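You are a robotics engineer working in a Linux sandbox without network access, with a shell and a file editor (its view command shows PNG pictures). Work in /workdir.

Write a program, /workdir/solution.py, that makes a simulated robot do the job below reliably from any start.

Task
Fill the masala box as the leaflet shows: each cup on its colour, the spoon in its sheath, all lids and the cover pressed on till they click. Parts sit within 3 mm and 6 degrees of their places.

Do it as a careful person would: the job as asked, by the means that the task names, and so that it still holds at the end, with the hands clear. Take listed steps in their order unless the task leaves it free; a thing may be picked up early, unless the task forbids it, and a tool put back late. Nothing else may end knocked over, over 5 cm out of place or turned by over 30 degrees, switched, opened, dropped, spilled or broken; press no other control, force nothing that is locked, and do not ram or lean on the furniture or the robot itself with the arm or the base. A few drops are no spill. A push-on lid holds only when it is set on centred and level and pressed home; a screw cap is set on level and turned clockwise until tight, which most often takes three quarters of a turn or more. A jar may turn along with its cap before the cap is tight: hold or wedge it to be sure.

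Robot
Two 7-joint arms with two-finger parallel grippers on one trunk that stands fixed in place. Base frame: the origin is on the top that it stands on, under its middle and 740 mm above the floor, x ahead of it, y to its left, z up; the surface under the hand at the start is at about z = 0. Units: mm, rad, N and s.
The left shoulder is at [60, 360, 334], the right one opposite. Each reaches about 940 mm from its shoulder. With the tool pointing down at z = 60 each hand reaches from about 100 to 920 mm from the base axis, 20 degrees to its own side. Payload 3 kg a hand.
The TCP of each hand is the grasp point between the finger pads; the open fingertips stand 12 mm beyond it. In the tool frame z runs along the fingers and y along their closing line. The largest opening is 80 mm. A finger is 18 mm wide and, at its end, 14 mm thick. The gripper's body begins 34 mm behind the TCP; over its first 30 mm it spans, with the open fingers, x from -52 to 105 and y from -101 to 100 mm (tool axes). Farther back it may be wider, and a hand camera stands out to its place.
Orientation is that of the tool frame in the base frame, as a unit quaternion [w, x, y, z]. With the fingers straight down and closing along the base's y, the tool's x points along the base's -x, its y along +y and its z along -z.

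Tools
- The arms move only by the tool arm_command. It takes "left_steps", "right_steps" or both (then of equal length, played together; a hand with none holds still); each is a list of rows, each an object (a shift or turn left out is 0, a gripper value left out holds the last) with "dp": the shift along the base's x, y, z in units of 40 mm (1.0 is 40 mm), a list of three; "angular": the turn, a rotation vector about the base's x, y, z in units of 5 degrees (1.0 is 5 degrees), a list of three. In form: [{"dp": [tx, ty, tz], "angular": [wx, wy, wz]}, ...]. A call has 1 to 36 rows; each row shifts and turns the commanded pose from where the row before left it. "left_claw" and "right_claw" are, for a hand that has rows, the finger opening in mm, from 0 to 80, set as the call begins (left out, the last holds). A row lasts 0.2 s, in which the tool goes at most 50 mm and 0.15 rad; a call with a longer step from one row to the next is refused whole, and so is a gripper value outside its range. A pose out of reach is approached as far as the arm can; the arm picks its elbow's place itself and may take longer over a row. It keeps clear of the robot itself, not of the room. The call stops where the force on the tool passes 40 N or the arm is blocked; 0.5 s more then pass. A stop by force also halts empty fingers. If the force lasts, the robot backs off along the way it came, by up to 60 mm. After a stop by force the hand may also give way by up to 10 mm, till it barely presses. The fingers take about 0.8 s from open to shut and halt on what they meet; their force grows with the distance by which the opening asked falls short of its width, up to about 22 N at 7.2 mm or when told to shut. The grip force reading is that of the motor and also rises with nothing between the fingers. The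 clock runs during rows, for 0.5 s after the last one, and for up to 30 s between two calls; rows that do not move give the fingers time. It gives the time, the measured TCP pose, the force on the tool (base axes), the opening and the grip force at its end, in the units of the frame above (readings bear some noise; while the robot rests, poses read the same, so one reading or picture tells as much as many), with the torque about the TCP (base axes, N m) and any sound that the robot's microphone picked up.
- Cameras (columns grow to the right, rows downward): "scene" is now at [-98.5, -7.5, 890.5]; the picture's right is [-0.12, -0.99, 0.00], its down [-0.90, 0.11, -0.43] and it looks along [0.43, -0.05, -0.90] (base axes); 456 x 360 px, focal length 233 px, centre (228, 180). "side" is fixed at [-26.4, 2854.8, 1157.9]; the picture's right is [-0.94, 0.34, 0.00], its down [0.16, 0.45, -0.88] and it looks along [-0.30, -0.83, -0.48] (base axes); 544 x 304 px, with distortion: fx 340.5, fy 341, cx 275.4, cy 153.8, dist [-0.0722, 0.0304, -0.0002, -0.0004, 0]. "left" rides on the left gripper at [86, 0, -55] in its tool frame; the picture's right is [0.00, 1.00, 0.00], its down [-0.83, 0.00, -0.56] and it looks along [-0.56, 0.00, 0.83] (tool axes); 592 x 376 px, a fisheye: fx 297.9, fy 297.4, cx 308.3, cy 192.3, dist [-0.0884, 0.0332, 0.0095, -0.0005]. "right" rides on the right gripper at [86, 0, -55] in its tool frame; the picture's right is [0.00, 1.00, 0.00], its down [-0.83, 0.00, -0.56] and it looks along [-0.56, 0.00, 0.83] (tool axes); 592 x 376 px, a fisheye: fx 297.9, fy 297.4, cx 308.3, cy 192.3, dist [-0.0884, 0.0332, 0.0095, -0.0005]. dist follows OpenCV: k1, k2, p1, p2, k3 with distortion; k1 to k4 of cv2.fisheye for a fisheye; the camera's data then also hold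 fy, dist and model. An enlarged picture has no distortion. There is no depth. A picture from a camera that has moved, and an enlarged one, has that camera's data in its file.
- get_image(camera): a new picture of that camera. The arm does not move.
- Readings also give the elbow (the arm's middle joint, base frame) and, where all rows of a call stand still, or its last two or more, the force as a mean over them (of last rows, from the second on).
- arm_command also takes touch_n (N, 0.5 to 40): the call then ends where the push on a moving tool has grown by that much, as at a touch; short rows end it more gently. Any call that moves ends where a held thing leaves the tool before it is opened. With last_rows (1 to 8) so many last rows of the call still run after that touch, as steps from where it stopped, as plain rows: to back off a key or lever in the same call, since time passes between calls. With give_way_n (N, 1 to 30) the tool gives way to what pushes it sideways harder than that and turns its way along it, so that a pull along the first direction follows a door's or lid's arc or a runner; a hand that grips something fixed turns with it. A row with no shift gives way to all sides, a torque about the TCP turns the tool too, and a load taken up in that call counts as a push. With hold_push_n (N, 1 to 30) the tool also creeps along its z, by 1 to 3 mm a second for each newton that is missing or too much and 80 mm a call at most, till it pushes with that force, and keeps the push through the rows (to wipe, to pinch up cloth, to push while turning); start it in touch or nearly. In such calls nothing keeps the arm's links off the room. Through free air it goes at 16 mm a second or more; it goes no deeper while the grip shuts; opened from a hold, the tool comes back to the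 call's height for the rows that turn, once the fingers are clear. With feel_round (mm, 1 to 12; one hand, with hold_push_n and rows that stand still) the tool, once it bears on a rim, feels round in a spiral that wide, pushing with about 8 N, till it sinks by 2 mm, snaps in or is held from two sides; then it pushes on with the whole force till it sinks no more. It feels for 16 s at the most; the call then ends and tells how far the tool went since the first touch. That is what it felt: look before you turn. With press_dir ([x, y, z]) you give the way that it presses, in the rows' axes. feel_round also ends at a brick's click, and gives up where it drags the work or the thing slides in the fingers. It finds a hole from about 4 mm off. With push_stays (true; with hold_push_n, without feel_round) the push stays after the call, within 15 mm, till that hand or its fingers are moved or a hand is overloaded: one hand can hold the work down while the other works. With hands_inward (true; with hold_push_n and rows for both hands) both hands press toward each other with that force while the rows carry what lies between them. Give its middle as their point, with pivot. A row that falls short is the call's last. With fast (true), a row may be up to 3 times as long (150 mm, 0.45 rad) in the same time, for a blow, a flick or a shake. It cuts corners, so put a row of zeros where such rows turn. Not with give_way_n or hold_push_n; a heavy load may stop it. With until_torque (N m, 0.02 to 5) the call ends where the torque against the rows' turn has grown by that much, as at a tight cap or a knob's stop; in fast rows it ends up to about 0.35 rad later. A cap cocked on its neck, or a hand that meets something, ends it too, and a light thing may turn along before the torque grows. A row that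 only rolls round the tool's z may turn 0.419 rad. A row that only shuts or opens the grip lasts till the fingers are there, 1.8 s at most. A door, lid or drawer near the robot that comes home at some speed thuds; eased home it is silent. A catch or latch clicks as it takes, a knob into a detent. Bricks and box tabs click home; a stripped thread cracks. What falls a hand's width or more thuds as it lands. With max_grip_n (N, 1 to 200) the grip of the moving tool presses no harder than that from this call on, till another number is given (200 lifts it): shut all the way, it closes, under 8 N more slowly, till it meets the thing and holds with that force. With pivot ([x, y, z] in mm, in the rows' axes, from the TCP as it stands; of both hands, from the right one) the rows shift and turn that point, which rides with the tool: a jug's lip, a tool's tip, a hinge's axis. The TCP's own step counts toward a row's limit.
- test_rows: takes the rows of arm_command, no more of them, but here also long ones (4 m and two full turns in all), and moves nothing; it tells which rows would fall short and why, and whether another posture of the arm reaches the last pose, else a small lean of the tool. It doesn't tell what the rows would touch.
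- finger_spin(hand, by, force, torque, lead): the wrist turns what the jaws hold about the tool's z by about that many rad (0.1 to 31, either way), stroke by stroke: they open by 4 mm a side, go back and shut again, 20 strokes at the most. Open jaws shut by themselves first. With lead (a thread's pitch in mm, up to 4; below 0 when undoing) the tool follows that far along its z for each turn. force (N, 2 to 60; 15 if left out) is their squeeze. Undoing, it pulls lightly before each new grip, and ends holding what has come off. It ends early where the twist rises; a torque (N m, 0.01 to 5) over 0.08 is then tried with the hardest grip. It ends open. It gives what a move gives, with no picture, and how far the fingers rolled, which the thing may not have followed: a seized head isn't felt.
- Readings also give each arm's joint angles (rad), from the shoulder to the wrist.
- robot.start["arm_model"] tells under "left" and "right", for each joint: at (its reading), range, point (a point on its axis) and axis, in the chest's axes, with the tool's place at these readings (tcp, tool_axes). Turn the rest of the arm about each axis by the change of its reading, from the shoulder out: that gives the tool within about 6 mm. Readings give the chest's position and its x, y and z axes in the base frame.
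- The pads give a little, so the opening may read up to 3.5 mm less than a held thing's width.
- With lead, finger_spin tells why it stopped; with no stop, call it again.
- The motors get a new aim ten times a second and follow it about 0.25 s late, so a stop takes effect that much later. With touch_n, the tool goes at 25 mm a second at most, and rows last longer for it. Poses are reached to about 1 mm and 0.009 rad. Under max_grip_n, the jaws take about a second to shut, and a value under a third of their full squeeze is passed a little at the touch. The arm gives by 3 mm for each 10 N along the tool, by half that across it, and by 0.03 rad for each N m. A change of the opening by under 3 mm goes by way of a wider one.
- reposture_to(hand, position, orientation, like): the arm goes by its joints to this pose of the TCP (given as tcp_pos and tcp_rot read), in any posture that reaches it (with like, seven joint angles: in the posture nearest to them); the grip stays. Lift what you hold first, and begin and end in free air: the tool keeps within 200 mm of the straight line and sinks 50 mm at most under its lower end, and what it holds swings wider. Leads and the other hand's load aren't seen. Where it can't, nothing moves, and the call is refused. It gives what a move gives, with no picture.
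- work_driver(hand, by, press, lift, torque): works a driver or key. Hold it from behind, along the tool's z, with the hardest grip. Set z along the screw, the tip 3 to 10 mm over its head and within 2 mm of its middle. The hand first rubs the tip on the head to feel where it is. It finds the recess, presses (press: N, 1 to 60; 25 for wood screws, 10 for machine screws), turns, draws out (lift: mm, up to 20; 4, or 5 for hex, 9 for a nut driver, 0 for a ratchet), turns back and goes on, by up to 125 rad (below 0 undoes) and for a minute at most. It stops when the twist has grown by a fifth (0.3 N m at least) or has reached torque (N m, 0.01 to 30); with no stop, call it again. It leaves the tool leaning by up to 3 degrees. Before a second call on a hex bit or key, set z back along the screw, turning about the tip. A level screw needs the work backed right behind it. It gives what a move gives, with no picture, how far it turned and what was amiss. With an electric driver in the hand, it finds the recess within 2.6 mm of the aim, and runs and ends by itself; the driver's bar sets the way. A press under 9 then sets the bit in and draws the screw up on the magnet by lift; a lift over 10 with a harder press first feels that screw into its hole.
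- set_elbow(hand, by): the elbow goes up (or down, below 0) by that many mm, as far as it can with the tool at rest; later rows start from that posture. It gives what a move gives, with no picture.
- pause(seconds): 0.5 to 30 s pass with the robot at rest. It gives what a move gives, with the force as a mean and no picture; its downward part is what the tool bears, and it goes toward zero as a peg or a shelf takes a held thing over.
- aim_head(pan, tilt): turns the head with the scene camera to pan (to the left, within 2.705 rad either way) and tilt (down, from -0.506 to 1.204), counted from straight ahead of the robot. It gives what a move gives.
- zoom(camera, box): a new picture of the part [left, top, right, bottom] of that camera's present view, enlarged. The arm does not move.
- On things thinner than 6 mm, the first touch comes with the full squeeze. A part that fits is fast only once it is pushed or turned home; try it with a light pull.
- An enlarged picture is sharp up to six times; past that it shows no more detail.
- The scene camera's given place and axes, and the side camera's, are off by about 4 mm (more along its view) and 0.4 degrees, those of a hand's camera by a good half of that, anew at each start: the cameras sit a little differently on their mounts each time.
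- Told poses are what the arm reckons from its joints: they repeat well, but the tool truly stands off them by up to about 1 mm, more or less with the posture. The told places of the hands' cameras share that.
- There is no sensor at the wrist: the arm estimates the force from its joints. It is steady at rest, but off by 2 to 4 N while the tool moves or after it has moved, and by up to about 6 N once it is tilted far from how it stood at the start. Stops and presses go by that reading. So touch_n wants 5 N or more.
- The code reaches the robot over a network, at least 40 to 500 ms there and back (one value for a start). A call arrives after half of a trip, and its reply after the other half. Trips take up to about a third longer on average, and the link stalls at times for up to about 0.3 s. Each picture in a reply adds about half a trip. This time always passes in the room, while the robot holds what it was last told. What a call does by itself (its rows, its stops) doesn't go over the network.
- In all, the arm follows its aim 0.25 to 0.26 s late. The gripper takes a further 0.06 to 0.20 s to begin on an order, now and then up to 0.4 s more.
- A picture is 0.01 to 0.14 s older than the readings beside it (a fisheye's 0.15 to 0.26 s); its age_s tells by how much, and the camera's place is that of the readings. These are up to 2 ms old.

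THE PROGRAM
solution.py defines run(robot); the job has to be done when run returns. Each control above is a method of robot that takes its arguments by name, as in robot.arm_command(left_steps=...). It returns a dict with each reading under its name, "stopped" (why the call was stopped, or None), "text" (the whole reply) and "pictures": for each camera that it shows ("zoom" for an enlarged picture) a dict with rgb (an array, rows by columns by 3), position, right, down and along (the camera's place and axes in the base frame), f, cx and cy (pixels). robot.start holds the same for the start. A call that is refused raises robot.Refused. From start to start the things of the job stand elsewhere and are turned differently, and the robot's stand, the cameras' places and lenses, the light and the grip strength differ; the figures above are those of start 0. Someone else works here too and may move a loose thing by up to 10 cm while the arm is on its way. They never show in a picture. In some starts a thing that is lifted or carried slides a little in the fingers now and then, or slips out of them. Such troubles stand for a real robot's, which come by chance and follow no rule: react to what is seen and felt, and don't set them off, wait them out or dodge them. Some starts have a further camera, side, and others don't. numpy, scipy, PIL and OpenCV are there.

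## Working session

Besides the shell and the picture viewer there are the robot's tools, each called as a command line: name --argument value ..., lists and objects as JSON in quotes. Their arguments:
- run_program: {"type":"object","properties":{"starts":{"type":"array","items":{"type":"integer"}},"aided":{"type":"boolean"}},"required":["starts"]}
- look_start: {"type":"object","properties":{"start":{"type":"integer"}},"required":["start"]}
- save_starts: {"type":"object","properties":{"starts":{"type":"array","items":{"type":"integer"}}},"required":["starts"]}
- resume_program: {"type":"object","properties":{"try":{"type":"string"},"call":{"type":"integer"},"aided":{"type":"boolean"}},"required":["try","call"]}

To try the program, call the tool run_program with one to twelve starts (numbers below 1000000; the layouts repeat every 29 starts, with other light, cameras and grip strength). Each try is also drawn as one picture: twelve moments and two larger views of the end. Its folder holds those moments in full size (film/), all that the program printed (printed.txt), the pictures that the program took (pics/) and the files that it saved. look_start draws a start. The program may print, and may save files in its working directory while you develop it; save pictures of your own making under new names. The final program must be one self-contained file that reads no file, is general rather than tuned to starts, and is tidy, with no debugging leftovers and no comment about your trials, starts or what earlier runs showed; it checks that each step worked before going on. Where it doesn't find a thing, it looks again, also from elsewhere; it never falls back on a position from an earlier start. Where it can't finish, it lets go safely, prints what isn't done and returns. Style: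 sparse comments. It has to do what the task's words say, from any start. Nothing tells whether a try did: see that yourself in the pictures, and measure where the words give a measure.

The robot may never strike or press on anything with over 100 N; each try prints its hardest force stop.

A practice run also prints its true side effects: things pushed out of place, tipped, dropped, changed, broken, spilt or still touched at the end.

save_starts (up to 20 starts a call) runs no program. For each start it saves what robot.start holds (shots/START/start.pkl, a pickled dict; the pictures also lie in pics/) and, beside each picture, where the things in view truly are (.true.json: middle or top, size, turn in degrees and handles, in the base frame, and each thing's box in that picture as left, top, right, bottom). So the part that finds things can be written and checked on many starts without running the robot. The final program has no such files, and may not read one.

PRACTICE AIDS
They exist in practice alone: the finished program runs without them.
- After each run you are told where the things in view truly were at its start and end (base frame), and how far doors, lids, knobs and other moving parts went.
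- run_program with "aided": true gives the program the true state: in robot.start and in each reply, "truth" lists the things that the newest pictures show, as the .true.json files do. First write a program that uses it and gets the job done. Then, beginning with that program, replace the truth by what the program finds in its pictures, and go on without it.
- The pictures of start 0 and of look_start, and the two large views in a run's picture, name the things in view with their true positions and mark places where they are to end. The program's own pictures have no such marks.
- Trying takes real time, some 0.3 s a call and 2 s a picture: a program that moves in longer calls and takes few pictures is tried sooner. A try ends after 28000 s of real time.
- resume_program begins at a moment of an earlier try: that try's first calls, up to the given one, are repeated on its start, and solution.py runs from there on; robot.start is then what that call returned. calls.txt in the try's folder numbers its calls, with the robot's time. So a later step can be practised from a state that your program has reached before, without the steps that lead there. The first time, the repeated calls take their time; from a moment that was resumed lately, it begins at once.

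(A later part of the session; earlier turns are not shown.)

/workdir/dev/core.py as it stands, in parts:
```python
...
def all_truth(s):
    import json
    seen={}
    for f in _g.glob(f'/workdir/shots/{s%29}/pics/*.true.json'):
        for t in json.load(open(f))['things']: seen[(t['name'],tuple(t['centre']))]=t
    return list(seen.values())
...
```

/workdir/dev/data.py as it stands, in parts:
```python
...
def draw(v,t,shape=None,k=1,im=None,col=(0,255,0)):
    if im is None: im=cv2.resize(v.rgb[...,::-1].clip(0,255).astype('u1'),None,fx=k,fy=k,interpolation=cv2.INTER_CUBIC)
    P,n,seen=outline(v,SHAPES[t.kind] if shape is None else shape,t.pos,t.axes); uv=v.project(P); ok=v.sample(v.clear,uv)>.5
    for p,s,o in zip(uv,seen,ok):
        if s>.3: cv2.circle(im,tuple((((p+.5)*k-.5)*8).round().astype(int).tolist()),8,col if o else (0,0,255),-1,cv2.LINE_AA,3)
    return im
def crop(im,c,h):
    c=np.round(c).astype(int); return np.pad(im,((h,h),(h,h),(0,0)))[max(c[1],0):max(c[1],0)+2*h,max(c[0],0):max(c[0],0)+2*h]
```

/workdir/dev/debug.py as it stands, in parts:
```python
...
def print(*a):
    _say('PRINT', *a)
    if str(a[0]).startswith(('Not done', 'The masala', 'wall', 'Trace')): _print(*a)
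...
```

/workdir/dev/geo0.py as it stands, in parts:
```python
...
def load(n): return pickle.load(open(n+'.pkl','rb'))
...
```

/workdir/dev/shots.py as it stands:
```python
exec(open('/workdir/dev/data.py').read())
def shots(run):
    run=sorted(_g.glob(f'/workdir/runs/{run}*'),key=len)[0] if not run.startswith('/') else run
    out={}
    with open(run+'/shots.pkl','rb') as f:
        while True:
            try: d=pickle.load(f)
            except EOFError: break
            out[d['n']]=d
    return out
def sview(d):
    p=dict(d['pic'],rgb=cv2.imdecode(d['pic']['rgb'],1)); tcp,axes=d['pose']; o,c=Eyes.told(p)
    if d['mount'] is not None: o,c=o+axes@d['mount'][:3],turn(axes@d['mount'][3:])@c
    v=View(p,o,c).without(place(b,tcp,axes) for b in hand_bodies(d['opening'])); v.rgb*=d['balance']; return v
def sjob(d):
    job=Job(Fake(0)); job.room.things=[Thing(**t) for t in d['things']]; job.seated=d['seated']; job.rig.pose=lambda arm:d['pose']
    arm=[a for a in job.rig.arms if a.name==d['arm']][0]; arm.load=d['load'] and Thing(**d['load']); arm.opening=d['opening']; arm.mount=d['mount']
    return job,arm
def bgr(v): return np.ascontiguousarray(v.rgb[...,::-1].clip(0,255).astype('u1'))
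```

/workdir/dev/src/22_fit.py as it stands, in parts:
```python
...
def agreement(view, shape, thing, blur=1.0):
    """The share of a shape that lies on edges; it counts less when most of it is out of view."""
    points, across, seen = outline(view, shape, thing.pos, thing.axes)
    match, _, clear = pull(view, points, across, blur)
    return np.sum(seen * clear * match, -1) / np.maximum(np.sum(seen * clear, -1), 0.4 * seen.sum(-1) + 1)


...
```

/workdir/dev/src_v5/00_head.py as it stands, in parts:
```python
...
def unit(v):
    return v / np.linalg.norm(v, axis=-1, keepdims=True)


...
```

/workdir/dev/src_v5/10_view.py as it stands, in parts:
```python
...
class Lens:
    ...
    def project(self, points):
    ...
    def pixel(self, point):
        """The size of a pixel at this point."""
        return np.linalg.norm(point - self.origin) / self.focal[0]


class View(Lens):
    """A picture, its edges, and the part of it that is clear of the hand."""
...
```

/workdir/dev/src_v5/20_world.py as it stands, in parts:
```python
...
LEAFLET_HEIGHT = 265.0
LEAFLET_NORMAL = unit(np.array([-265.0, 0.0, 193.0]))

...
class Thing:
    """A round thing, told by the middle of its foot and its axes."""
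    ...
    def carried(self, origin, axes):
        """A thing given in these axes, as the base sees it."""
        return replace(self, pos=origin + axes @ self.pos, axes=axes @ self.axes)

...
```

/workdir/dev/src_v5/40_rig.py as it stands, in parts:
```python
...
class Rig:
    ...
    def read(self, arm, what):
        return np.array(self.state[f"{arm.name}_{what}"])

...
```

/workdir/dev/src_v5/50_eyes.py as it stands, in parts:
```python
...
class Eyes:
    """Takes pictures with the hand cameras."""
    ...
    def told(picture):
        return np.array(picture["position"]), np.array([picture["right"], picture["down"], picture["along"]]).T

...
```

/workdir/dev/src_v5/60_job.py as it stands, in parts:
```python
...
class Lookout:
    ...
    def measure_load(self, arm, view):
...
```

View /workdir/dev/a.png

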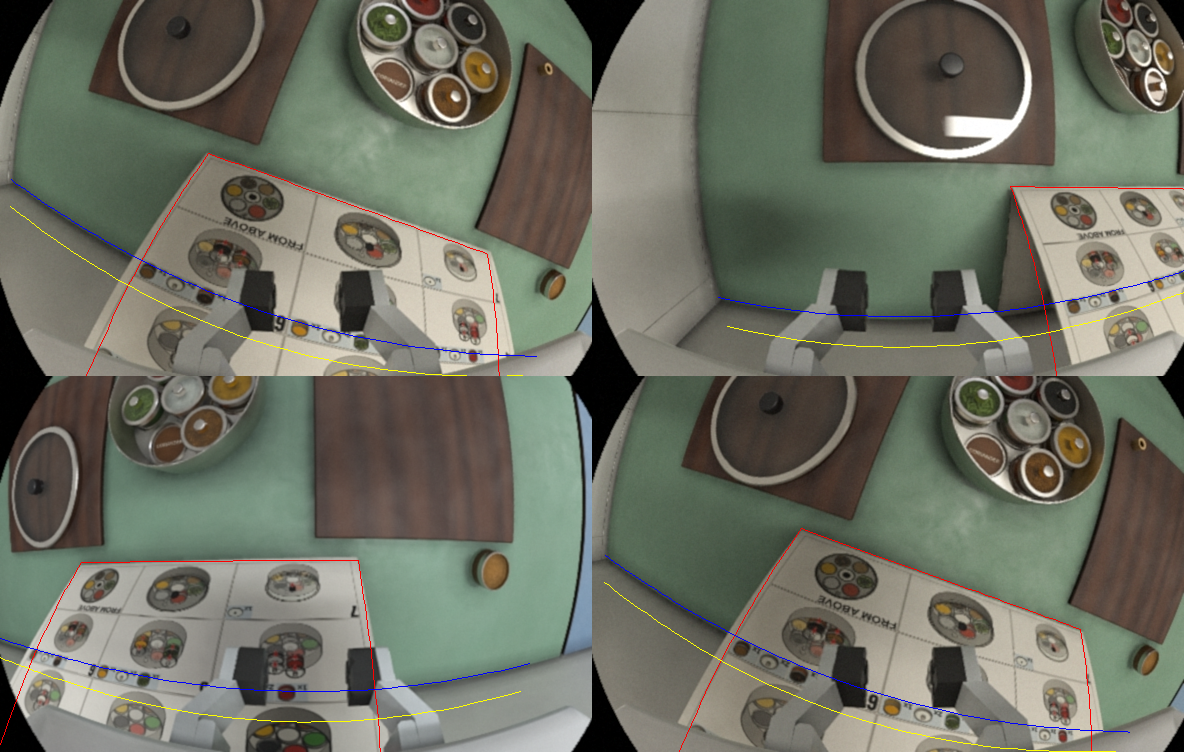

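```bash
cd /workdir; cat > dev/t52.py <<'P'
exec(open('/workdir/dev/shots.py').read())
import json
from scipy.optimize import minimize
V=[]
for f in sorted(_g.glob('/workdir/runs/026_start2008/pics/*_right.json')+_g.glob('/workdir/runs/026_start2008/pics/*_left.json')):
    j=json.load(open(f)); j['rgb']=cv2.imread(f[:-4]+'png')[...,::-1]; v=View(j,*Eyes.told(j))
    if v.origin[0]>420 and abs(v.origin[1]+50)<420: V.append(v)
print(len(V))
def shape(p):
    x0,y0,y1,d,yaw=p; R=rot(2,yaw/200); c=np.array([x0,(y0+y1)/2,0]); h=(y1-y0)/2
    C=np.array([(d,-h,265),(0,-h,0),(0,h,0),(d,h,265)])@R.T+c
    return np.vstack([np.hstack([np.linspace(a,b,40),np.tile(unit(b-a),(40,1)),np.zeros((40,7))]) for a,b in zip(C,C[1:])]),C
T=Thing('spot',np.zeros(3))
best=[]
for d in (100,130,160,190):
    p=np.array([553,-260,160,d,0.])
    for blur in (4.,2.): 
        r=minimize(lambda p:-np.mean([agreement(v,shape(p)[0],T,blur) for v in V[:8]]),p,method='Nelder-Mead',options=dict(initial_simplex=np.vstack([p,p+np.diag([5,5,5,15,3])]),maxfev=250)); p=r.x
    print(p,-r.fun); best.append((r.fun,tuple(p)))
p=min(best)[1]; ims=[]
for v in V[:4]:
    im=bgr(v); C=shape(p)[1]
    for a,b in zip(C,np.roll(C,-1,0)): cv2.polylines(im,[v.project(np.linspace(a,b,30)).round().astype(np.int32)],False,(0,0,255),1)
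    ims.append(im)
cv2.imwrite('/workdir/dev/a.png',np.vstack([np.hstack(ims[:2]),np.hstack(ims[2:])]))
for s in range(29):
    for t in all_truth(s):
        if 'leaf' in t['name']: print(s,t)
P
python dev/t52.py | cut -c1-250
```

```text
17
[ 552.79 -253.57  158.12  147.58    3.64] 0.7797458845098109
[ 552.82 -253.33  158.05  147.25    3.59] 0.7798325001346456
[ 552.74 -253.38  158.06  147.48    3.58] 0.7797733846523993
[ 552.86 -253.27  158.15  147.37    3.59] 0.7797756012681416
1 {'name': 'masala leaflet', 'centre': [642.0, -145.0, 133.0], 'size': [420.0, 193.0, 265.0], 'yaw': -90.0, 'tilt': 0, 'foot_top_z': [0.0, 265.0], 'box': [-15, 133, 238, 376]}
5 {'name': 'masala leaflet', 'centre': [646.0, -146.0, 133.0], 'size': [420.0, 193.0, 265.0], 'yaw': -89.0, 'tilt': 0, 'foot_top_z': [0.0, 265.0], 'box': [-15, 127, 221, 415]}
9 {'name': 'masala leaflet', 'centre': [651.0, -67.0, 133.0], 'size': [420.0, 193.0, 265.0], 'yaw': -90.0, 'tilt': 0, 'foot_top_z': [0.0, 265.0], 'box': [-9, 49, 214, 374]}
12 {'name': 'masala leaflet', 'centre': [642.0, -145.0, 133.0], 'size': [420.0, 193.0, 265.0], 'yaw': -90.0, 'tilt': 0, 'foot_top_z': [0.0, 265.0], 'box': [-12, 64, 240, 312]}
13 {'name': 'masala leaflet', 'centre': [641.0, -180.0, 133.0], 'size': [420.0, 193.0, 265.0], 'yaw': -91.0, 'tilt': 0, 'foot_top_z': [0.0, 265.0], 'box': [-14, 30, 232, 279]}
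19 {'name': 'masala leaflet', 'centre': [649.0, -129.0, 133.0], 'size': [420.0, 193.0, 265.0], 'yaw': -90.0, 'tilt': 0, 'foot_top_z': [0.0, 265.0], 'box': [-10, 52, 247, 331]}
26 {'name': 'masala leaflet', 'centre': [642.0, -145.0, 133.0], 'size': [420.0, 193.0, 265.0], 'yaw': -90.0, 'tilt': 0, 'foot_top_z': [0.0, 265.0], 'box': [-15, 118, 237, 371]}
27 {'name': 'masala leaflet', 'centre': [592.0, -195.0, 133.0], 'size': [420.0, 193.0, 265.0], 'yaw': -90.0, 'tilt': 0, 'foot_top_z': [0.0, 265.0], 'box': [-10, 24, 145, 313]}
```

View /workdir/dev/a.png

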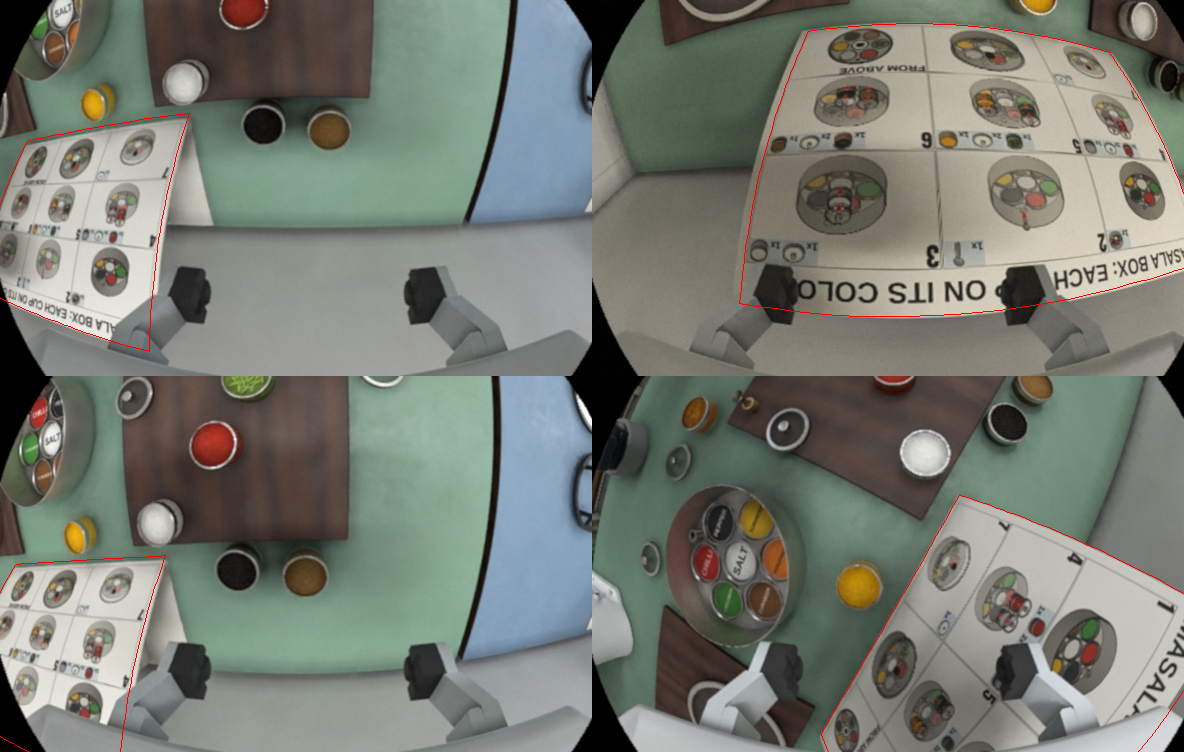

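```bash
cd /workdir; sed -i 's/LEAFLET_NORMAL = unit(np.array(\[-265.0, 0.0, 193.0\]))/LEAFLET_NORMAL = unit(np.array([-LEAFLET_HEIGHT, 0.0, 147.0]))/' dev/src/20_world.py; grep -n LEAFLET_NORMAL dev/src/20_world.py; cat > dev/seq.py <<'P'
import sys,glob,re
m={'reposture_to':'R','arm_command':'A','pause':'p','zoom':'z','get_image':'G','test_rows':'t'}
for r in sorted(glob.glob(f'/workdir/runs/{sys.argv[1]}*')):
    out='';prev=0
    for n,t,_,k in (l.split() for l in open(r+'/calls.txt')):
        t=float(t); c=m[k]; out+=(f'A{t-prev:.1f}' if c=='A' else c)+(f'[{n}]' if c=='z' else ''); prev=t
    print(r[-4:],[x for x in re.findall(r'\[\d+\]t(?:A[\d.]+)+pz',out) if x.count('A')>4])
P
python dev/seq.py 026; grep -h -B3 -A3 "hold_push_n': 6" runs/028*/log.txt runs/021*/log.txt | grep -v "^--" | cut -c1-230 | head -70
```

```text
21:LEAFLET_NORMAL = unit(np.array([-LEAFLET_HEIGHT, 0.0, 147.0]))
82:        leaflet = np.max([(points - [front, 0, 0]) @ LEAFLET_NORMAL, right - y, y - left, z - LEAFLET_HEIGHT], 0)
2001 ['[203]tA1.1A5.0A1.8A1.1A2.8pz']
2002 ['[139]tA1.3A5.0A2.0A1.7A3.0pz']
2003 ['[181]tA1.4A5.1A2.1A1.7A3.0pz']
2004 ['[140]tA1.1A5.1A1.7A1.4A2.7pz']
2005 ['[138]tA1.3A5.2A1.9A1.7A2.9pz']
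2006 []
2007 ['[143]tA1.2A4.9A1.7A16.8A2.3A2.8pz']
2008 []
2009 ['[301]tA1.5A5.1A2.1A17.0A1.8A3.1pz']
2010 ['[171]tA1.3A5.0A1.8A1.0A2.8pz', '[385]tA1.1A5.0A1.8A1.4A2.8pz']
2011 ['[145]tA1.2A5.0A1.8A16.8A2.3A2.8pz']
2012 []
[325 452]     measure -> <box [ 371.6 -245.4   -0. ] t0.0 y-0.0 s0.84>  err [-0.4 -0.4 -0. ] tilt 0 yaw 0.0
[328 459]     ! arm_command stopped in row 21 (right hand): TOUCH; the com []
[328 459]     lower -> 4.0 way [ 372.4 -307.9   59.4] lean 14 yaw 80 off [-0.  -0.4  4. ] F [-0.8  1.6  0.8]
[329 461]     ! {'hold_push_n': 6, 'press_dir': [0, 0, -1]} [] [[372.8, -307.8, 60.0]]
[330 462]     grip -> 22.6 
[333 465]   sits -> True <capped turmeric [ 372.  -309.2    4.5] t0.2 s0.79> box err [-0.2 -0.3 -0.1] tilt 0 yaw 0.0
[333 465] fill (fenugreek)
[190 253]     measure -> <box [ 335.7 -256.    -0.4] t0.0 y105.1 s0.80> 
[193 260]     ! arm_command stopped in row 22 (left hand): TOUCH; the comm []
[193 260]     lower -> 5.3 way [ 335.  -254.9   57. ] lean 0 yaw 145 off [-0.5  0.3  5.3] F [ 0.7 -0.4  0.1]
[194 262]     ! {'hold_push_n': 6, 'press_dir': [0, 0, -1]} [] [[334.3, -255.1, 61.7]]
[195 278]     ! {'hold_push_n': 6, 'press_dir': [0, 0, -1], 'feel_round': 3} ['the left tool went since the first touch: [-2.9, 1.4, -3.5]'] [[331.5, -253.9, 58.1]]
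[196 282]     grip -> 22.6 
[199 285]   sits -> True <capped salt [ 332.5 -255.5    4.7] t0.8 s0.69> box
[199 285] fill (chilli)
[141 192]     measure -> <box [ 367.6 -117.6    0.3] t0.0 y92.4 s0.61> 
[144 199]     ! arm_command stopped in row 22 (left hand): TOUCH; the comm []
[144 199]     lower -> 4.2 way [ 367.4 -117.5   57. ] lean 1 yaw -68 off [-1.3 -0.3  4.2] F [-1.1  0.6 -0.4]
[145 200]     ! {'hold_push_n': 6, 'press_dir': [0, 0, -1]} [] [[366.5, -118.0, 60.9]]
[146 217]     ! {'hold_push_n': 6, 'press_dir': [0, 0, -1], 'feel_round': 3} ['the left tool went since the first touch: [-2.7, 1.2, -3.1]'] [[363.6, -116.6, 57.9]]
[147 220]     grip -> 22.8 
[150 224]   sits -> True <capped salt [ 363.9 -117.4    5.2] t0.7 s0.72> box
[150 224] fill (chilli)
[372 640]     measure -> <box [ 372.3 -244.6   -0.4] t0.0 y0.0 s0.85> 
[375 647]     ! arm_command stopped in row 22 (left hand): TOUCH; the comm []
[375 647]     lower -> 4.6 way [ 315.9 -212.1   59.1] lean 14 yaw -30 off [-0.2 -0.1  4.6] F [-2.2  2.4 -1.6]
[376 649]     ! {'hold_push_n': 6, 'press_dir': [0, 0, -1]} [] [[316.2, -212.5, 60.2]]
[377 651]     grip -> 22.6 
[380 655]   sits -> True <capped coriander [ 317.2 -213.3    4.7] t0.3 s0.83> box
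[380 655] choose -> (right, <cover [-7.7  0.  28.9] t165.0 s0.00>, <cover [ 478.  -610.7   11.2] t6.6 s0.82>) pitch 15
[137 216]     measure -> <box [294.9 -44.6  -0. ] t0.0 y132.0 s0.65> 
[140 223]     ! arm_command stopped in row 21 (left hand): TOUCH; the comm []
[140 223]     lower -> 5.8 way [295.  -45.2  57.2] lean 1 yaw -78 off [-0.2 -0.4  5.8] F [ 0.5  2.4 -1.7]
[141 225]     ! {'hold_push_n': 6, 'press_dir': [0, 0, -1]} [] [[295.1, -45.8, 62.6]]
[142 242]     ! {'hold_push_n': 6, 'press_dir': [0, 0, -1], 'feel_round': 3} ['the left tool went since the first touch: [-1.3, -1.2, -4.3]'] [[293.6, -46.9, 58.1]]
[143 245]     grip -> 23.0 
[146 249]   sits -> True <capped salt [293.6 -46.3   4.9] t0.2 s0.70> box
[146 249] fill (chilli)
[316 551]     measure -> <box [294.5 -46.8  -0.1] t0.0 y127.6 s0.91> 
[319 559]     ! arm_command stopped in row 21 (left hand): TOUCH; the comm []
[319 559]     lower -> 3.9 way [346.   -7.6  60.8] lean 14 yaw -142 off [ 0.  -0.9  3.9] F [-0.4 -1.  -0.5]
[320 561]     ! {'hold_push_n': 6, 'press_dir': [0, 0, -1]} ['hardest press of base, trunk or arm so far: 43 N', 'stops so far: 2'] [[345.9, -8.3, 64.4]]
[321 578]     ! {'hold_push_n': 6, 'press_dir': [0, 0, -1], 'feel_round': 3} ['the left tool went since the first touch: [-3.6, 2.5, -5.0]', 'hardest press of base, trunk or arm so far: 43 N', 'stops so far: 2', 'stopped in row 6 
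[321 578]     ! arm_command stopped in row 6 (left hand): it sank and bears again, or is held from two sides; the commanded pose is now the measured one []
[322 579]     grip -> 22.8 
[325 584]   sits -> True <capped turmeric [341.5  -5.5   2.4] t0.3 s0.82> box
[135 188]     measure -> <box [ 399.4 -156.2    0. ] t0.0 y2.6 s0.74> 
[138 194]     ! arm_command stopped in row 21 (right hand): TOUCH; the com []
[138 194]     lower -> 4.1 way [ 399.6 -156.1   59.4] lean 14 yaw 32 off [ 0.7 -0.5  4.1] F [0.6 0.3 1.5]
[139 196]     ! {'hold_push_n': 6, 'press_dir': [0, 0, -1]} [] [[399.9, -156.2, 63.1]]
[140 213]     ! {'hold_push_n': 6, 'press_dir': [0, 0, -1], 'feel_round': 3} ['the right tool went since the first touch: [-0.2, 2.5, -3.6]'] [[400.0, -153.6, 59.4]]
[141 215]     grip -> 22.8 
[144 219]   sits -> True <capped salt [ 399.6 -154.2    4. ] t0.5 s0.73> box
[144 219] fill (chilli)
[515 799]     measure -> <box [ 399.1 -154.1    0. ] t0.0 y-3.0 s0.87> 
[518 806]     ! arm_command stopped in row 22 (left hand): TOUCH; the comm []
[518 806]     lower -> 4.3 way [ 344.8 -119.6   59.3] lean 14 yaw -33 off [ 0.3 -0.3  4.3] F [-0.2  0.9 -1.5]
[519 808]     ! {'hold_push_n': 6, 'press_dir': [0, 0, -1]} [] [[345.1, -119.9, 60.2]]
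[520 809]     grip -> 22.8 
[523 813]   sits -> True <capped coriander [ 346.  -119.1    4.9] t0.5 s0.80> box
[523 813] choose -> (right, <cover [-7.7  0.  28.9] t165.0 s0.00>, <cover [ 423.  -494.    13.2] t0.8 s0.81>) pitch 15
[369 540]     measure -> <box [ 372.6 -244.9    0.1] t0.0 y-0.7 s0.91> 
[372 547]     ! arm_command stopped in row 22 (left hand): TOUCH; the comm []
[372 547]     lower -> 4.2 way [ 316.8 -211.8   62.3] lean 6 yaw -31 off [-0.8 -0.1  4.2] F [1.7 0.  0.6]
[373 549]     ! {'hold_push_n': 6, 'press_dir': [0, 0, -1]} [] [[315.9, -211.9, 66.4]]
[374 566]     ! {'hold_push_n': 6, 'press_dir': [0, 0, -1], 'feel_round': 3} ['the left tool went since the first touch: [-0.5, 0.8, -4.1]'] [[315.6, -211.1, 62.4]]
[375 567]     grip -> 22.8 
[378 571]   sits -> True <capped coriander [ 316.7 -211.1    4.1] t0.5 s0.78> box
[378 571] choose -> (right, <cover [-7.7  0.  28.9] t165.0 s0.00>, <cover [ 418.2 -547.4   10.3] t0.9 s0.80>) pitch 15
[134 229]     measure -> <box [390.2 -69.6  -0.2] t0.0 y1.5 s0.69> 
```

```bash
cd /workdir; for r in runs/028*; do echo $r; awk '/set_in/{n++} n==2' $r/log.txt | sed -n '2,/sits/p' | cut -c1-170; done; for r in runs/028*; do echo $r; grep -A8 set_in $r/log.txt | grep -E "measure|lower" | sed -e 's/.*measure_load.* err/L/' -e 's/.*measure ->.* s\(0...\)>.*err/B \1/' -e 's/.*lower -> \([-0-9.]*\).*lean/short \1 lean/' -e 's/tilt.*//' -e 's/F .*//' | paste - - - ; done
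```

```text
runs/028_start2004
[144 183]     measure_load -> None [-14.1   1.2  53.5] ax [14.5 -0.6] s0.66 err [0.2 0.6 0.2] tilt 0
[144 183]     measure -> <box [ 349.  -154.6   -0.1] t0.0 y-81.2 s0.74>  err [ 0.   0.4 -0.1] tilt 0 yaw -81.0
[147 189]     lower -> 0.0 way [ 348.5 -154.8   59.3] lean 15 yaw -62 off [-0.2 -0.4  0. ] F [-1.8  0.8  4.2]
[148 191]     grip -> 23.3 
[151 194]   sits -> True <capped salt [ 349.2 -155.     3.9] t0.3 s0.79> box err [-0.   0.4  0.1] tilt 0 yaw -81.0
runs/028_start2007
[187 240]     measure_load -> None [ 1.   0.7 53.2] ax [ 0.4 -0.3] s0.49 err [0.5 0.8 1. ] tilt 1
[187 240]     measure -> <box [ 372.5 -244.9   -0.3] t0.0 y-0.1 s0.76>  err [ 0.5  0.1 -0.3] tilt 0 yaw 0.0
[190 246]     lower -> 1.1 way [ 373.  -246.2   56.9] lean 0 yaw -50 off [0.6 0.  1.1] F [-1.2  3.3  5.6]
[191 248]     grip -> 22.8 
[194 252]   sits -> True <capped salt [ 373.4 -244.7    4.8] t0.4 s0.63> box err [ 0.4  0.1 -0.2] tilt 0 yaw 0.0
runs/028_start2008
[145 245]     measure_load -> None [-14.3   0.4  53.3] ax [14.7  0.1] s0.66 err [-0.  -0.9 -0.2] tilt 0
[145 245]     measure -> <box [338.6 -49.5  -0. ] t0.0 y-178.7 s0.77>  err [-0.4 -0.5 -0. ] tilt 0 yaw 181.0
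[148 253]     lower -> 0.1 way [338.9 -50.   59.1] lean 15 yaw 51 off [-0.3 -0.   0.1] F [-1.1 -0.2  5.6]
[149 255]     grip -> 22.6 
[152 259]   sits -> True <capped salt [338.5 -49.4   4. ] t0.2 s0.69> box err [-0.5 -0.4  0.2] tilt 0 yaw 181.0
runs/028_start2009
[234 386]     measure_load -> None [-0.8  0.5 53.2] ax [0.8 0. ] s0.55 err [ 0.1 -0.6  0.8] tilt 0
[234 386]     measure -> <box [ 391.6 -175.8   -0.2] t0.0 y-5.9 s0.71>  err [ 0.6 -0.8 -0.2] tilt 0 yaw -6.0
[237 394]     lower -> 1.3 way [ 391.3 -175.3   57. ] lean 1 yaw -146 off [ 0.7 -0.2  1.3] F [-1.5  0.7  4.2]
[238 396]     grip -> 22.8 
[241 400]   sits -> True <capped salt [ 392.3 -176.2    5.1] t0.2 s0.79> box err [-0.2 -0.9  0.1] tilt 0 yaw -6.0
runs/028_start2004
L [ 0.4  0.1 -0.1] 	B 0.68 [-0.4  0.8 -0.2] 	short 0.6 lean 10 yaw -81 off [ 0.2 -0.3  0.6] 
L [0.2 0.6 0.2] 	B 0.74 [ 0.   0.4 -0.1] 	short 0.0 lean 15 yaw -62 off [-0.2 -0.4  0. ] 
L [-0.8 -0.7  1. ] 	B 0.90 [-0.9 -0.9  0.1] 	short 0.4 lean 15 yaw 129 off [-0.3 -0.   0.4] 
L [ 0.1 -0.5 -0.7] 	B 0.90 [-0.9 -0.7 -0. ] 	short -0.6 lean 30 yaw 29 off [ 0.2  0.  -0.6] 
L [ 0.3 -0.4 -0. ] 	B 0.87 [-0.4 -1.3 -0.4] 	short 0.0 lean 2 yaw 9 off [0.1 0.9 0. ] 
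L [-0.1  0.2  0.1] 	B 0.87 [0.1 0.4 0. ] 	short 0.5 lean 14 yaw 9 off [0.3 0.1 0.5] 
L [0.1 0.5 0. ] 	B 0.81 [-0.3  0.1 -0.3] 	short 0.9 lean 14 yaw -50 off [ 0.3 -0.3  0.9] 
L [0.5 1.3 0.2] 	B 0.81 [ 0.2  0.4 -0.8] 	short 1.0 lean 14 yaw -111 off [-0.4 -0.6  1. ] 
runs/028_start2007
L [ 0.3 -0.3 -0.3] 	B 0.73 [ 1.  -0.  -0.3] 	short 0.2 lean 12 yaw 0 off [ 0.1 -0.1  0.2] 
L [0.5 0.8 1. ] 	B 0.76 [ 0.5  0.1 -0.3] 	short 1.1 lean 0 yaw -50 off [0.6 0.  1.1] 
L [0.8 0.2 0.7] 	B 0.91 [0.6 0.4 0.1] 	short 0.6 lean 14 yaw -150 off [ 0.4 -0.8  0.6] 
L [ 1.1 -0.6  0.3] 	B 0.91 [ 0.8  0.5 -0.1] 	short 1.1 lean 14 yaw 150 off [ 0.4 -0.6  1.1] 
L [-0.8 -1.1  0.2] 	B 0.93 [-0.9 -0.4 -0.2] 	short 0.3 lean 15 yaw 90 off [0.7 0.1 0.3] 
L [-0.5 -0.6  0.8] 	B 0.84 [-0.4 -0.4 -0. ] 	short 4.0 lean 14 yaw 80 off [-0.  -0.4  4. ] 
L [-0.1  0.5 -0.2] 	B 0.92 [-0.7 -0.   0.3] 	short -0.4 lean 31 yaw 20 off [ 0.2 -0.3 -0.4] 
L [-0.2  0.1  1. ] 	B 0.93 [ 0.5 -0.4  0.2] 	short 0.4 lean 14 yaw -30 off [0.2 0.1 0.4] 
runs/028_start2008
L [ 1.  -0.7  0.6] 	B 0.65 [ 0.6 -0.9 -0.6] 	short 0.6 lean 8 yaw -179 off [1.1 0.6 0.6] 
L [-0.  -0.9 -0.2] 	B 0.77 [-0.4 -0.5 -0. ] 	short 0.1 lean 15 yaw 51 off [-0.3 -0.   0.1] 
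L [ 0.7 -0.7  1.2] 	B 0.88 [-0.5 -0.5  0.2] 	short 0.2 lean 14 yaw 32 off [0.7 0.1 0.2] 
L [-0.5 -0.8  0.2] 	B 0.89 [-0.6 -0.1 -0.2] 	short 0.8 lean 14 yaw -28 off [ 0.5 -0.6  0.8] 
L [-0.4 -0.9  0.5] 	B 0.91 [-0.1 -1.1 -0.5] 	short 0.7 lean 14 yaw 92 off [0.5 0.2 0.7] 
L [ 0.5 -0.8 -0.1] 	B 0.84 [ 0.2 -0.8  0.1] 	short 0.3 lean 0 yaw 92 off [0.2 0.4 0.3] 
L [ 0.1 -0.6 -0. ] 	B 0.89 [-0.5 -0.8  0.2] 	short -0.2 lean 29 yaw 31 off [ 0.3  0.1 -0.2] 
L [-0.9 -0.1  0.4] 	B 0.90 [-0.4 -0.6 -0.5] 	short 1.5 lean 0 yaw -29 off [0.5 0.7 1.5] 
runs/028_start2009
L [-0.3  0.   0.5] 	B 0.81 [ 0.3  0.1 -0. ] 	short 0.5 lean 9 yaw -6 off [ 1.  -0.1  0.5] 
L [ 0.1 -0.6  0.8] 	B 0.71 [ 0.6 -0.8 -0.2] 	short 1.3 lean 1 yaw -146 off [ 0.7 -0.2  1.3] 
L [ 0.4  0.1 -0.3] 	B 0.87 [-0.5 -0.2 -0. ] 	short 0.2 lean 15 yaw 24 off [0.2 0.3 0.2] 
L [ 0.4 -0.5 -0.5] 	B 0.82 [-0.4 -1.2 -0.7] 	short 0.7 lean 14 yaw 144 off [ 0.5 -0.7  0.7] 
L [ 0.6 -0.7  0.7] 	B 0.82 [-0.3 -1.  -0.1] 	short 0.7 lean 14 yaw -95 off [0.6 0.1 0.7] 
L [ 0.2 -1.2 -0. ] 	B 0.88 [-0.3 -0.8  0.1] 	short 0.1 lean 15 yaw -96 off [-0.2 -0.3  0.1] 
L [-0.4 -0.2  0.7] 	B 0.88 [-0.4 -0.6 -0.1] 	short 0.8 lean 15 yaw 24 off [-0.1  0.4  0.8] 
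L [ 0.2 -0.8 -0.3] 	B 0.91 [-0.5 -1.4 -0.3] 	short 0.6 lean 14 yaw -36 off [-0.  -0.5  0.6] 
```

```bash
cd /workdir; cat > dev/t53.py <<'P'
exec(open('/workdir/dev/shots.py').read())
ims=[]
for run,n in (('028_start2007',187),('028_start2009',234),('028_start2004',144)):
    d=shots(run)[n]; v=sview(d); job,arm=sjob(d); job.measure_load(arm,v); t=arm.load.carried(*d['pose']); print(v.rgb.shape,v.pixel(t.pos),t.score)
    c=v.project(t.at(35))*1.0; a=crop(bgr(v),c,170); b=crop(draw(v,t,k=1),c,170); ims.append(np.vstack([cv2.resize(x,(440,440),interpolation=cv2.INTER_CUBIC) for x in (a,b)]))
cv2.imwrite('/workdir/dev/a.png',np.hstack(ims))
P
python dev/t53.py; cat dev/t35.py
```

```text
(592, 592, 3) 0.4057687348125036 0.4929161890550304
(592, 592, 3) 0.424116890389971 0.5508184828152997
(592, 592, 3) 0.35714306937984813 0.658931031251247
# accuracy of measure / measure_load on saved zoom shots; usage: t35.py srcdir
import sys
src=open('/workdir/dev/core.py').read().replace('dev/src/',f'dev/{sys.argv[1]}/')
exec(open('/workdir/dev/shots.py').read().replace("exec(open('/workdir/dev/data.py').read())","exec(open('/workdir/dev/data.py').read().replace(\"exec(open('/workdir/dev/core.py').read())\",'exec(src)'))"))
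NAMES={'box':'masala box','lid':'cup lid','spoon':'spice spoon','cover':'window cover'}
def err(t,T):
    c=[u for u in T if u['name']==NAMES.get(t.kind,f'{t.spice} cup')]
    if not c: return None
    h=18.5 if t.kind=='capped' else SIZE[t.kind][1]/2
    u=min(c,key=lambda u:np.linalg.norm(t.at(h)-u['centre'])); return t.at(h)-u['centre'],np.degrees(t.tilt)-u['tilt']
R={}
for run in sorted(_g.glob('/workdir/runs/016_*')):
    S=shots(run); log=open(run+'/log.txt').read().split('\n')
    for l in log:
        if 'measure_load' in l or 'measure -> <lid' in l:
            n=int(l[1:].split()[0]); d=S[n]; job,arm=sjob(d); v=sview(d)
            if 'measure_load' in l:
                job.measure_load(arm,v); t=arm.load.carried(*d['pose']); key='held '+t.kind
            else:
                p=np.array(l.split('<lid [')[1].split(']')[0].split(),float); t=min(job.room.all('lid'),key=lambda t:apart(t.pos,p)); t=settle(v,t,10); key='lid'
            e=err(t,d['truth'])
            if e and np.linalg.norm(e[0])<15: R.setdefault(key,[]).append([*(e[0]@d['pose'][1]),e[1],t.score])
for k,r in R.items():
    r=np.array(r); print(k,len(r),'mean',r.mean(0),'sd',r.std(0),'max',np.abs(r[:,:4]).max(0),'minscore %.2f'%r[:,4].min())
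```

View /workdir/dev/a.png

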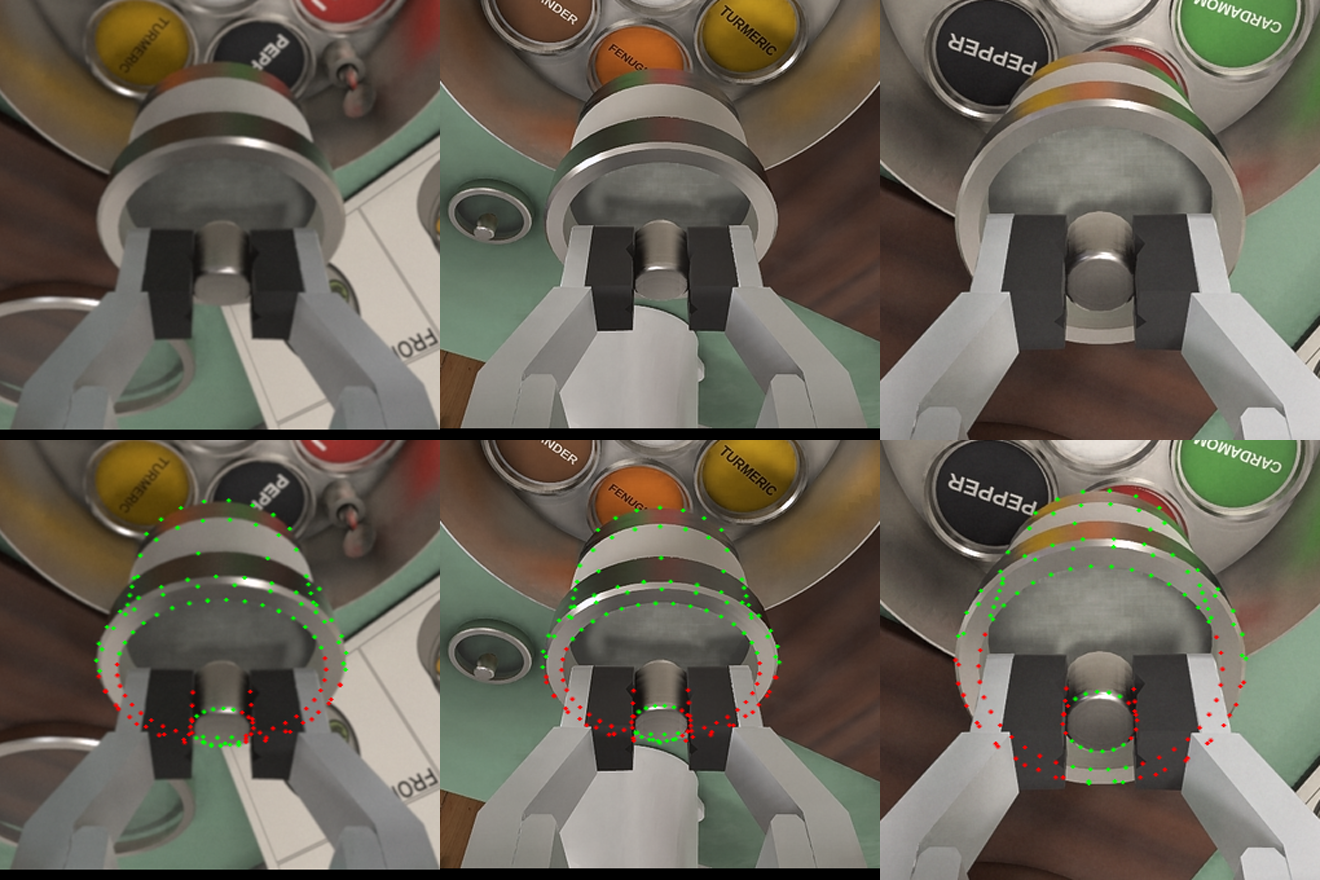

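resume_program --try "026_start2007" --call 148

```text
start 2007: the program ran to its end; ended at 201 s after 0 calls; force stops 0; side effects: dabba lid is still touched; picture: runs/030_start2007/film.png
truly, at the start (base frame, mm): masala box middle [372.0, -245.0, 33.0], turned -90.0 degrees; salt cup middle [582.0, 38.0, 19.0], turned -112.0 degrees; turmeric cup middle [425.0, 248.0, 19.0], turned 13.0 degrees; pepper cup middle [494.0, -87.0, 31.0], turned -3.0 degrees; chilli cup middle [366.0, 122.0, 31.0], turned -179.0 degrees; cardamom cup middle [545.0, 153.0, 25.0], turned -6.0 degrees; coriander cup middle [329.0, 218.0, 25.0], turned 96.0 degrees; fenugreek cup middle [220.0, -245.0, 19.0], turned -55.0 degrees; cup lid middle [174.0, -61.0, 12.0], turned 29.0 degrees; cup lid middle [388.0, -78.0, 24.0], turned 4.0 degrees; cup lid middle [246.0, 197.0, 24.0], turned 25.0 degrees; cup lid middle [402.0, 35.0, 24.0], turned 31.0 degrees; cup lid middle [239.0, -403.0, 22.0], turned -37.0 degrees; cup lid middle [238.0, -580.0, 24.0], turned 27.0 degrees; cup lid middle [173.0, -678.0, 12.0], turned 102.0 degrees; window cover middle [502.0, -592.0, 30.0], turned -7.0 degrees
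truly, at the end (base frame, mm): masala box middle [373.0, -247.0, 33.0], turned -93.0 degrees; salt cup middle [372.0, -247.0, 23.0], turned -114.0 degrees; turmeric cup middle [425.0, 248.0, 19.0], turned 13.0 degrees; pepper cup middle [494.0, -87.0, 31.0], turned -3.0 degrees; chilli cup middle [366.0, 122.0, 31.0], turned -179.0 degrees; cardamom cup middle [545.0, 153.0, 25.0], turned -6.0 degrees; coriander cup middle [329.0, 218.0, 25.0], turned 96.0 degrees; fenugreek cup middle [220.0, -245.0, 19.0], turned -55.0 degrees; spice spoon middle [458.0, -252.0, 33.0], turned -94.0 degrees; cup lid middle [174.0, -61.0, 12.0], turned 29.0 degrees; cup lid middle [372.0, -247.0, 46.0], turned 41.0 degrees; cup lid middle [246.0, 197.0, 24.0], turned 25.0 degrees; cup lid middle [402.0, 35.0, 24.0], turned 31.0 degrees; cup lid middle [239.0, -403.0, 22.0], turned -37.0 degrees; cup lid middle [238.0, -580.0, 24.0], turned 27.0 degrees; cup lid middle [173.0, -678.0, 12.0], turned 102.0 degrees
time: 201.2
left_tcp_pos: [372.5, -247.7, 57.2]
left_tcp_rot: [-0.005, 0.349, 0.937, 0.003]
left_wrist_force: [0.5, 0.4, 4.3]
left_mean force: [-0.62, 1.02, 6.05]
left_moment: [0.22, -0.32, -0.22]
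left_width: 13.0
left_grip_force: 24.8
left_joint angles: [1.033, 0.787, 0.07, 1.634, -0.072, 0.733, 0.426]
left_elbow: [199.0, 115.0, 499.2]
right_tcp_pos: [330.3, -520.1, 520.1]
right_tcp_rot: [-0.002, 0.001, 1.0, -0.001]
right_wrist_force: [0.6, 0.8, -0.2]
right_mean force: [-0.56, 0.97, 0.35]
right_moment: [-0.13, -0.08, 0.08]
right_width: 80.0
right_grip_force: 0.2
right_joint angles: [-0.534, -0.74, 0.0, 2.253, -0.003, 1.628, -0.532]
right_elbow: [-70.9, -282.9, 622.9]
left joints allow a turn about the tool's z of: [4.538, -2.094]
the left tool went since the first touch: [-0.3, -1.6, -4.1]
chest position: [0.0, -0.1, 333.9]
chest axes: [[1.0, 0.0, 0.0], [0.0, 1.0, 0.0], [0.0, 0.0, 1.0]]
head pan, tilt: [-0.36, 1.059]
```

```bash
cd /workdir; python - <<'P'
import sys,glob,re
m={'reposture_to':'R','arm_command':'A','pause':'p','zoom':'z','get_image':'G','test_rows':'t'}
for r in sorted(glob.glob(f'/workdir/runs/026*'))+sorted(glob.glob(f'/workdir/runs/028*')):
    out='';prev=0
    for n,t,_,k in (l.split() for l in open(r+'/calls.txt')):
        t=float(t); c=m[k]; out+=(f'A{t-prev:.1f}' if c=='A' else c); prev=t
    print(r[-13:],out[-75:])
P
tail -12 runs/028_start2007/log.txt | cut -c1-200; grep -h "stops so far" runs/02[18]*/log.txt | cut -c1-100 | head -3; grep -h -A6 "press_on.*box" runs/021*/log.txt | grep "lower\|hold_push" | cut -c1-200
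```

```text
026_start2001 A1.9RRtpztA1.2A4.9A1.4A2.8pzA1.9RtpztA2.2A2.6A1.1A2.4RtpztA1.5A2.8A1.0A1.7R
026_start2002 2.2RtpztA1.4A5.1A1.2A2.9pzA2.9RRRtpztA2.2A2.7A1.8A2.6RtpztA1.8A3.0A1.4A1.9R
026_start2003 tpztA1.5A5.3A1.3A3.0pzA2.2RRRtpztA2.5A2.9A2.0A2.9RRRtpztA2.5A3.1A1.3A2.1RRR
026_start2004 .9RtpztA1.2A4.9A1.6A2.8pzA1.5RRRtpztA2.0A2.5A1.5A2.3RRtpztA1.7A2.8A1.2A1.9R
026_start2005 pGzRpGzRRRpGzRpGzzzRpGRpGzzzRpGRpGzzzRRpGRpGzRpGRpGzzRRpGRpGzzRpGRpGRpGRpGR
026_start2006 0RtpztA1.3A5.2A1.5A2.8pzA2.1RtpztA2.0A2.4A1.2A2.6RtpztA1.6A2.9A2.2A1.9A1.8R
026_start2007 tpztA1.2A5.3A1.0A2.8pzA1.7RRRtpztA2.2A2.6A1.1A2.4RtpztA1.6A2.8A1.7A1.4A2.1R
026_start2008 3.1RtpztA1.5A5.7A1.3A3.3pzA2.2RRRtpztA3.2A2.9A1.5A2.9RtpztA1.7A3.3A1.3A2.1R
026_start2009 2.4RtpztA1.6A5.3A1.6A3.1pzA3.0RRRtpztA2.4A2.6A2.0A2.6RtpztA1.6A3.2A1.5A2.1R
026_start2010 tpztA1.1A5.0A1.8A1.4A2.8pzA1.9RRRtpztA2.0A2.8A1.2A2.4RtpztA1.4A2.9A1.0A1.8R
026_start2011 2.0RtpztA1.2A5.0A1.1A2.8pzA1.7RRRtpztA2.0A2.4A1.2A2.4RtpztA1.4A3.0A1.9A1.8R
026_start2012 0RRtpztA1.3A5.3A1.0A2.8pzA2.7RRRtpztA2.2A2.7A1.7A2.4RtpztA1.4A3.0A1.9A1.8RR
028_start2004 .0RtpztA1.1A5.0A1.3A2.8pzA2.4RRRtpztA1.9A2.7A1.0A2.4RRtpztA1.6A2.7A1.3A1.8R
028_start2007 RtpztA1.2A5.0A1.4A2.8pzA1.7RRRtpztA2.2A2.6A1.7A2.4RRtpztA1.6A2.8A0.9A1.8RRR
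028_start2008 2.3RtpztA1.5A5.5A1.3A3.1pzA2.1RRRtpztA2.2A2.7A1.5A2.7RtpztA1.9A3.5A1.3A2.1R
028_start2009 2.3RtpztA1.4A5.3A2.2A3.0pzA2.1RRRtpztA2.3A2.8A1.3A2.7RtpztA1.7A3.4A1.3A2.2R
[435 617]   measure -> <cover [ 501.  -591.7   14.7] t2.8 s0.73> 
[438 622]   lower -> 0.3 way [ 502.3 -592.3   44.6] lean 18 yaw -30 off [ 0.3 -0.   0.3] F [0.7 1.7 3.2]
[439 624]   grip -> 26.9 
[440 626] press_on (right, B<box [ 373.  -245.3    0.4] t0.0 y-0.3 s0.82>, 18)
[445 632]   measure_load -> None [-6.8 -0.5 29.6] ax [16.1  0.1] s0.70
[445 632]   measure -> <box [ 371.8 -245.4   -0.3] t0.0 y-0.0 s0.69>  err [-0.2 -0.4 -0.3] tilt 0 yaw 0.0
[448 637]   ! arm_command stopped in row 11 (right hand): TOUCH; the com ['heard: snap']
[448 637]   lower -> 1.1 way [ 373.6 -245.    87. ] lean 16 yaw -0 off [-0.8 -0.1  1.1] F [ 0.7  1.5 -2.2]
[449 638] grip -> 35.9 
[450 640] clear_hands ()
[453 646] PRINT The masala box is filled and closed.
[453 646] PRINT wall 1061 cpu 87 calls 453 rss 191
[320 561]     ! {'hold_push_n': 6, 'press_dir': [0, 0, -1]} ['hardest press of base, trunk or arm so
[321 578]     ! {'hold_push_n': 6, 'press_dir': [0, 0, -1], 'feel_round': 3} ['the left tool went si
[425 635]   lower -> 1.3 way [ 334.5 -255.6   86.5] lean 16 yaw 22 off [-0.4 -0.2  1.3] F [-1.7 -2.  -1.9]
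[400 549]   lower -> 1.1 way [ 390.3 -159.4   86.1] lean 16 yaw 19 off [-0.6 -0.2  1.1] F [ 1.4 -0.1  1.9]
[404 646]   lower -> 1.3 way [ 365.5 -117.9   86. ] lean 15 yaw 118 off [-0.3  0.   1.3] F [0.1 1.8 2. ]
[400 690]   lower -> 1.2 way [ 372.2 -244.2   86.8] lean 16 yaw -1 off [-0.6 -0.3  1.2] F [-2.4 -4.6 -0.7]
[399 655]   lower -> 0.9 way [ 381.4 -140.    86.8] lean 16 yaw 20 off [-0.8 -0.2  0.9] F [-1.2 -5.4 -1.2]
[445 800]   lower -> 0.9 way [292.8 -45.1  84.1] lean 0 yaw 128 off [ 0.  -0.1  0.9] F [ 0.9 -0.5 -1.4]
[542 843]   lower -> 1.2 way [ 400.7 -153.5   86.1] lean 16 yaw 27 off [-0.6 -0.5  1.2] F [-1.5  2.  -1.6]
[397 600]   lower -> 0.8 way [ 373.2 -245.2   87.2] lean 16 yaw 10 off [-0.5  0.2  0.8] F [ 1.2 -2.1 -1.5]
[388 706]   lower -> 1.0 way [390.9 -70.2  86.5] lean 16 yaw 41 off [-0.5 -0.3  1. ] F [ 0.2 -0.8 -2.8]
[382 604]   lower -> 1.1 way [ 418.4 -224.9   86.7] lean 16 yaw 11 off [-0.3  0.   1.1] F [ 0.9  0.3 -5.5]
[407 596]   lower -> 1.0 way [ 395.6 -232.1   86.1] lean 17 yaw 2 off [-1.  -0.1  1. ] F [ 1.9  1.9 -4.9]
[483 745]   lower -> 0.9 way [ 403.5 -164.3   87.3] lean 16 yaw 24 off [-0.9 -0.5  0.9] F [ 0.7  0.9 -3.3]
```

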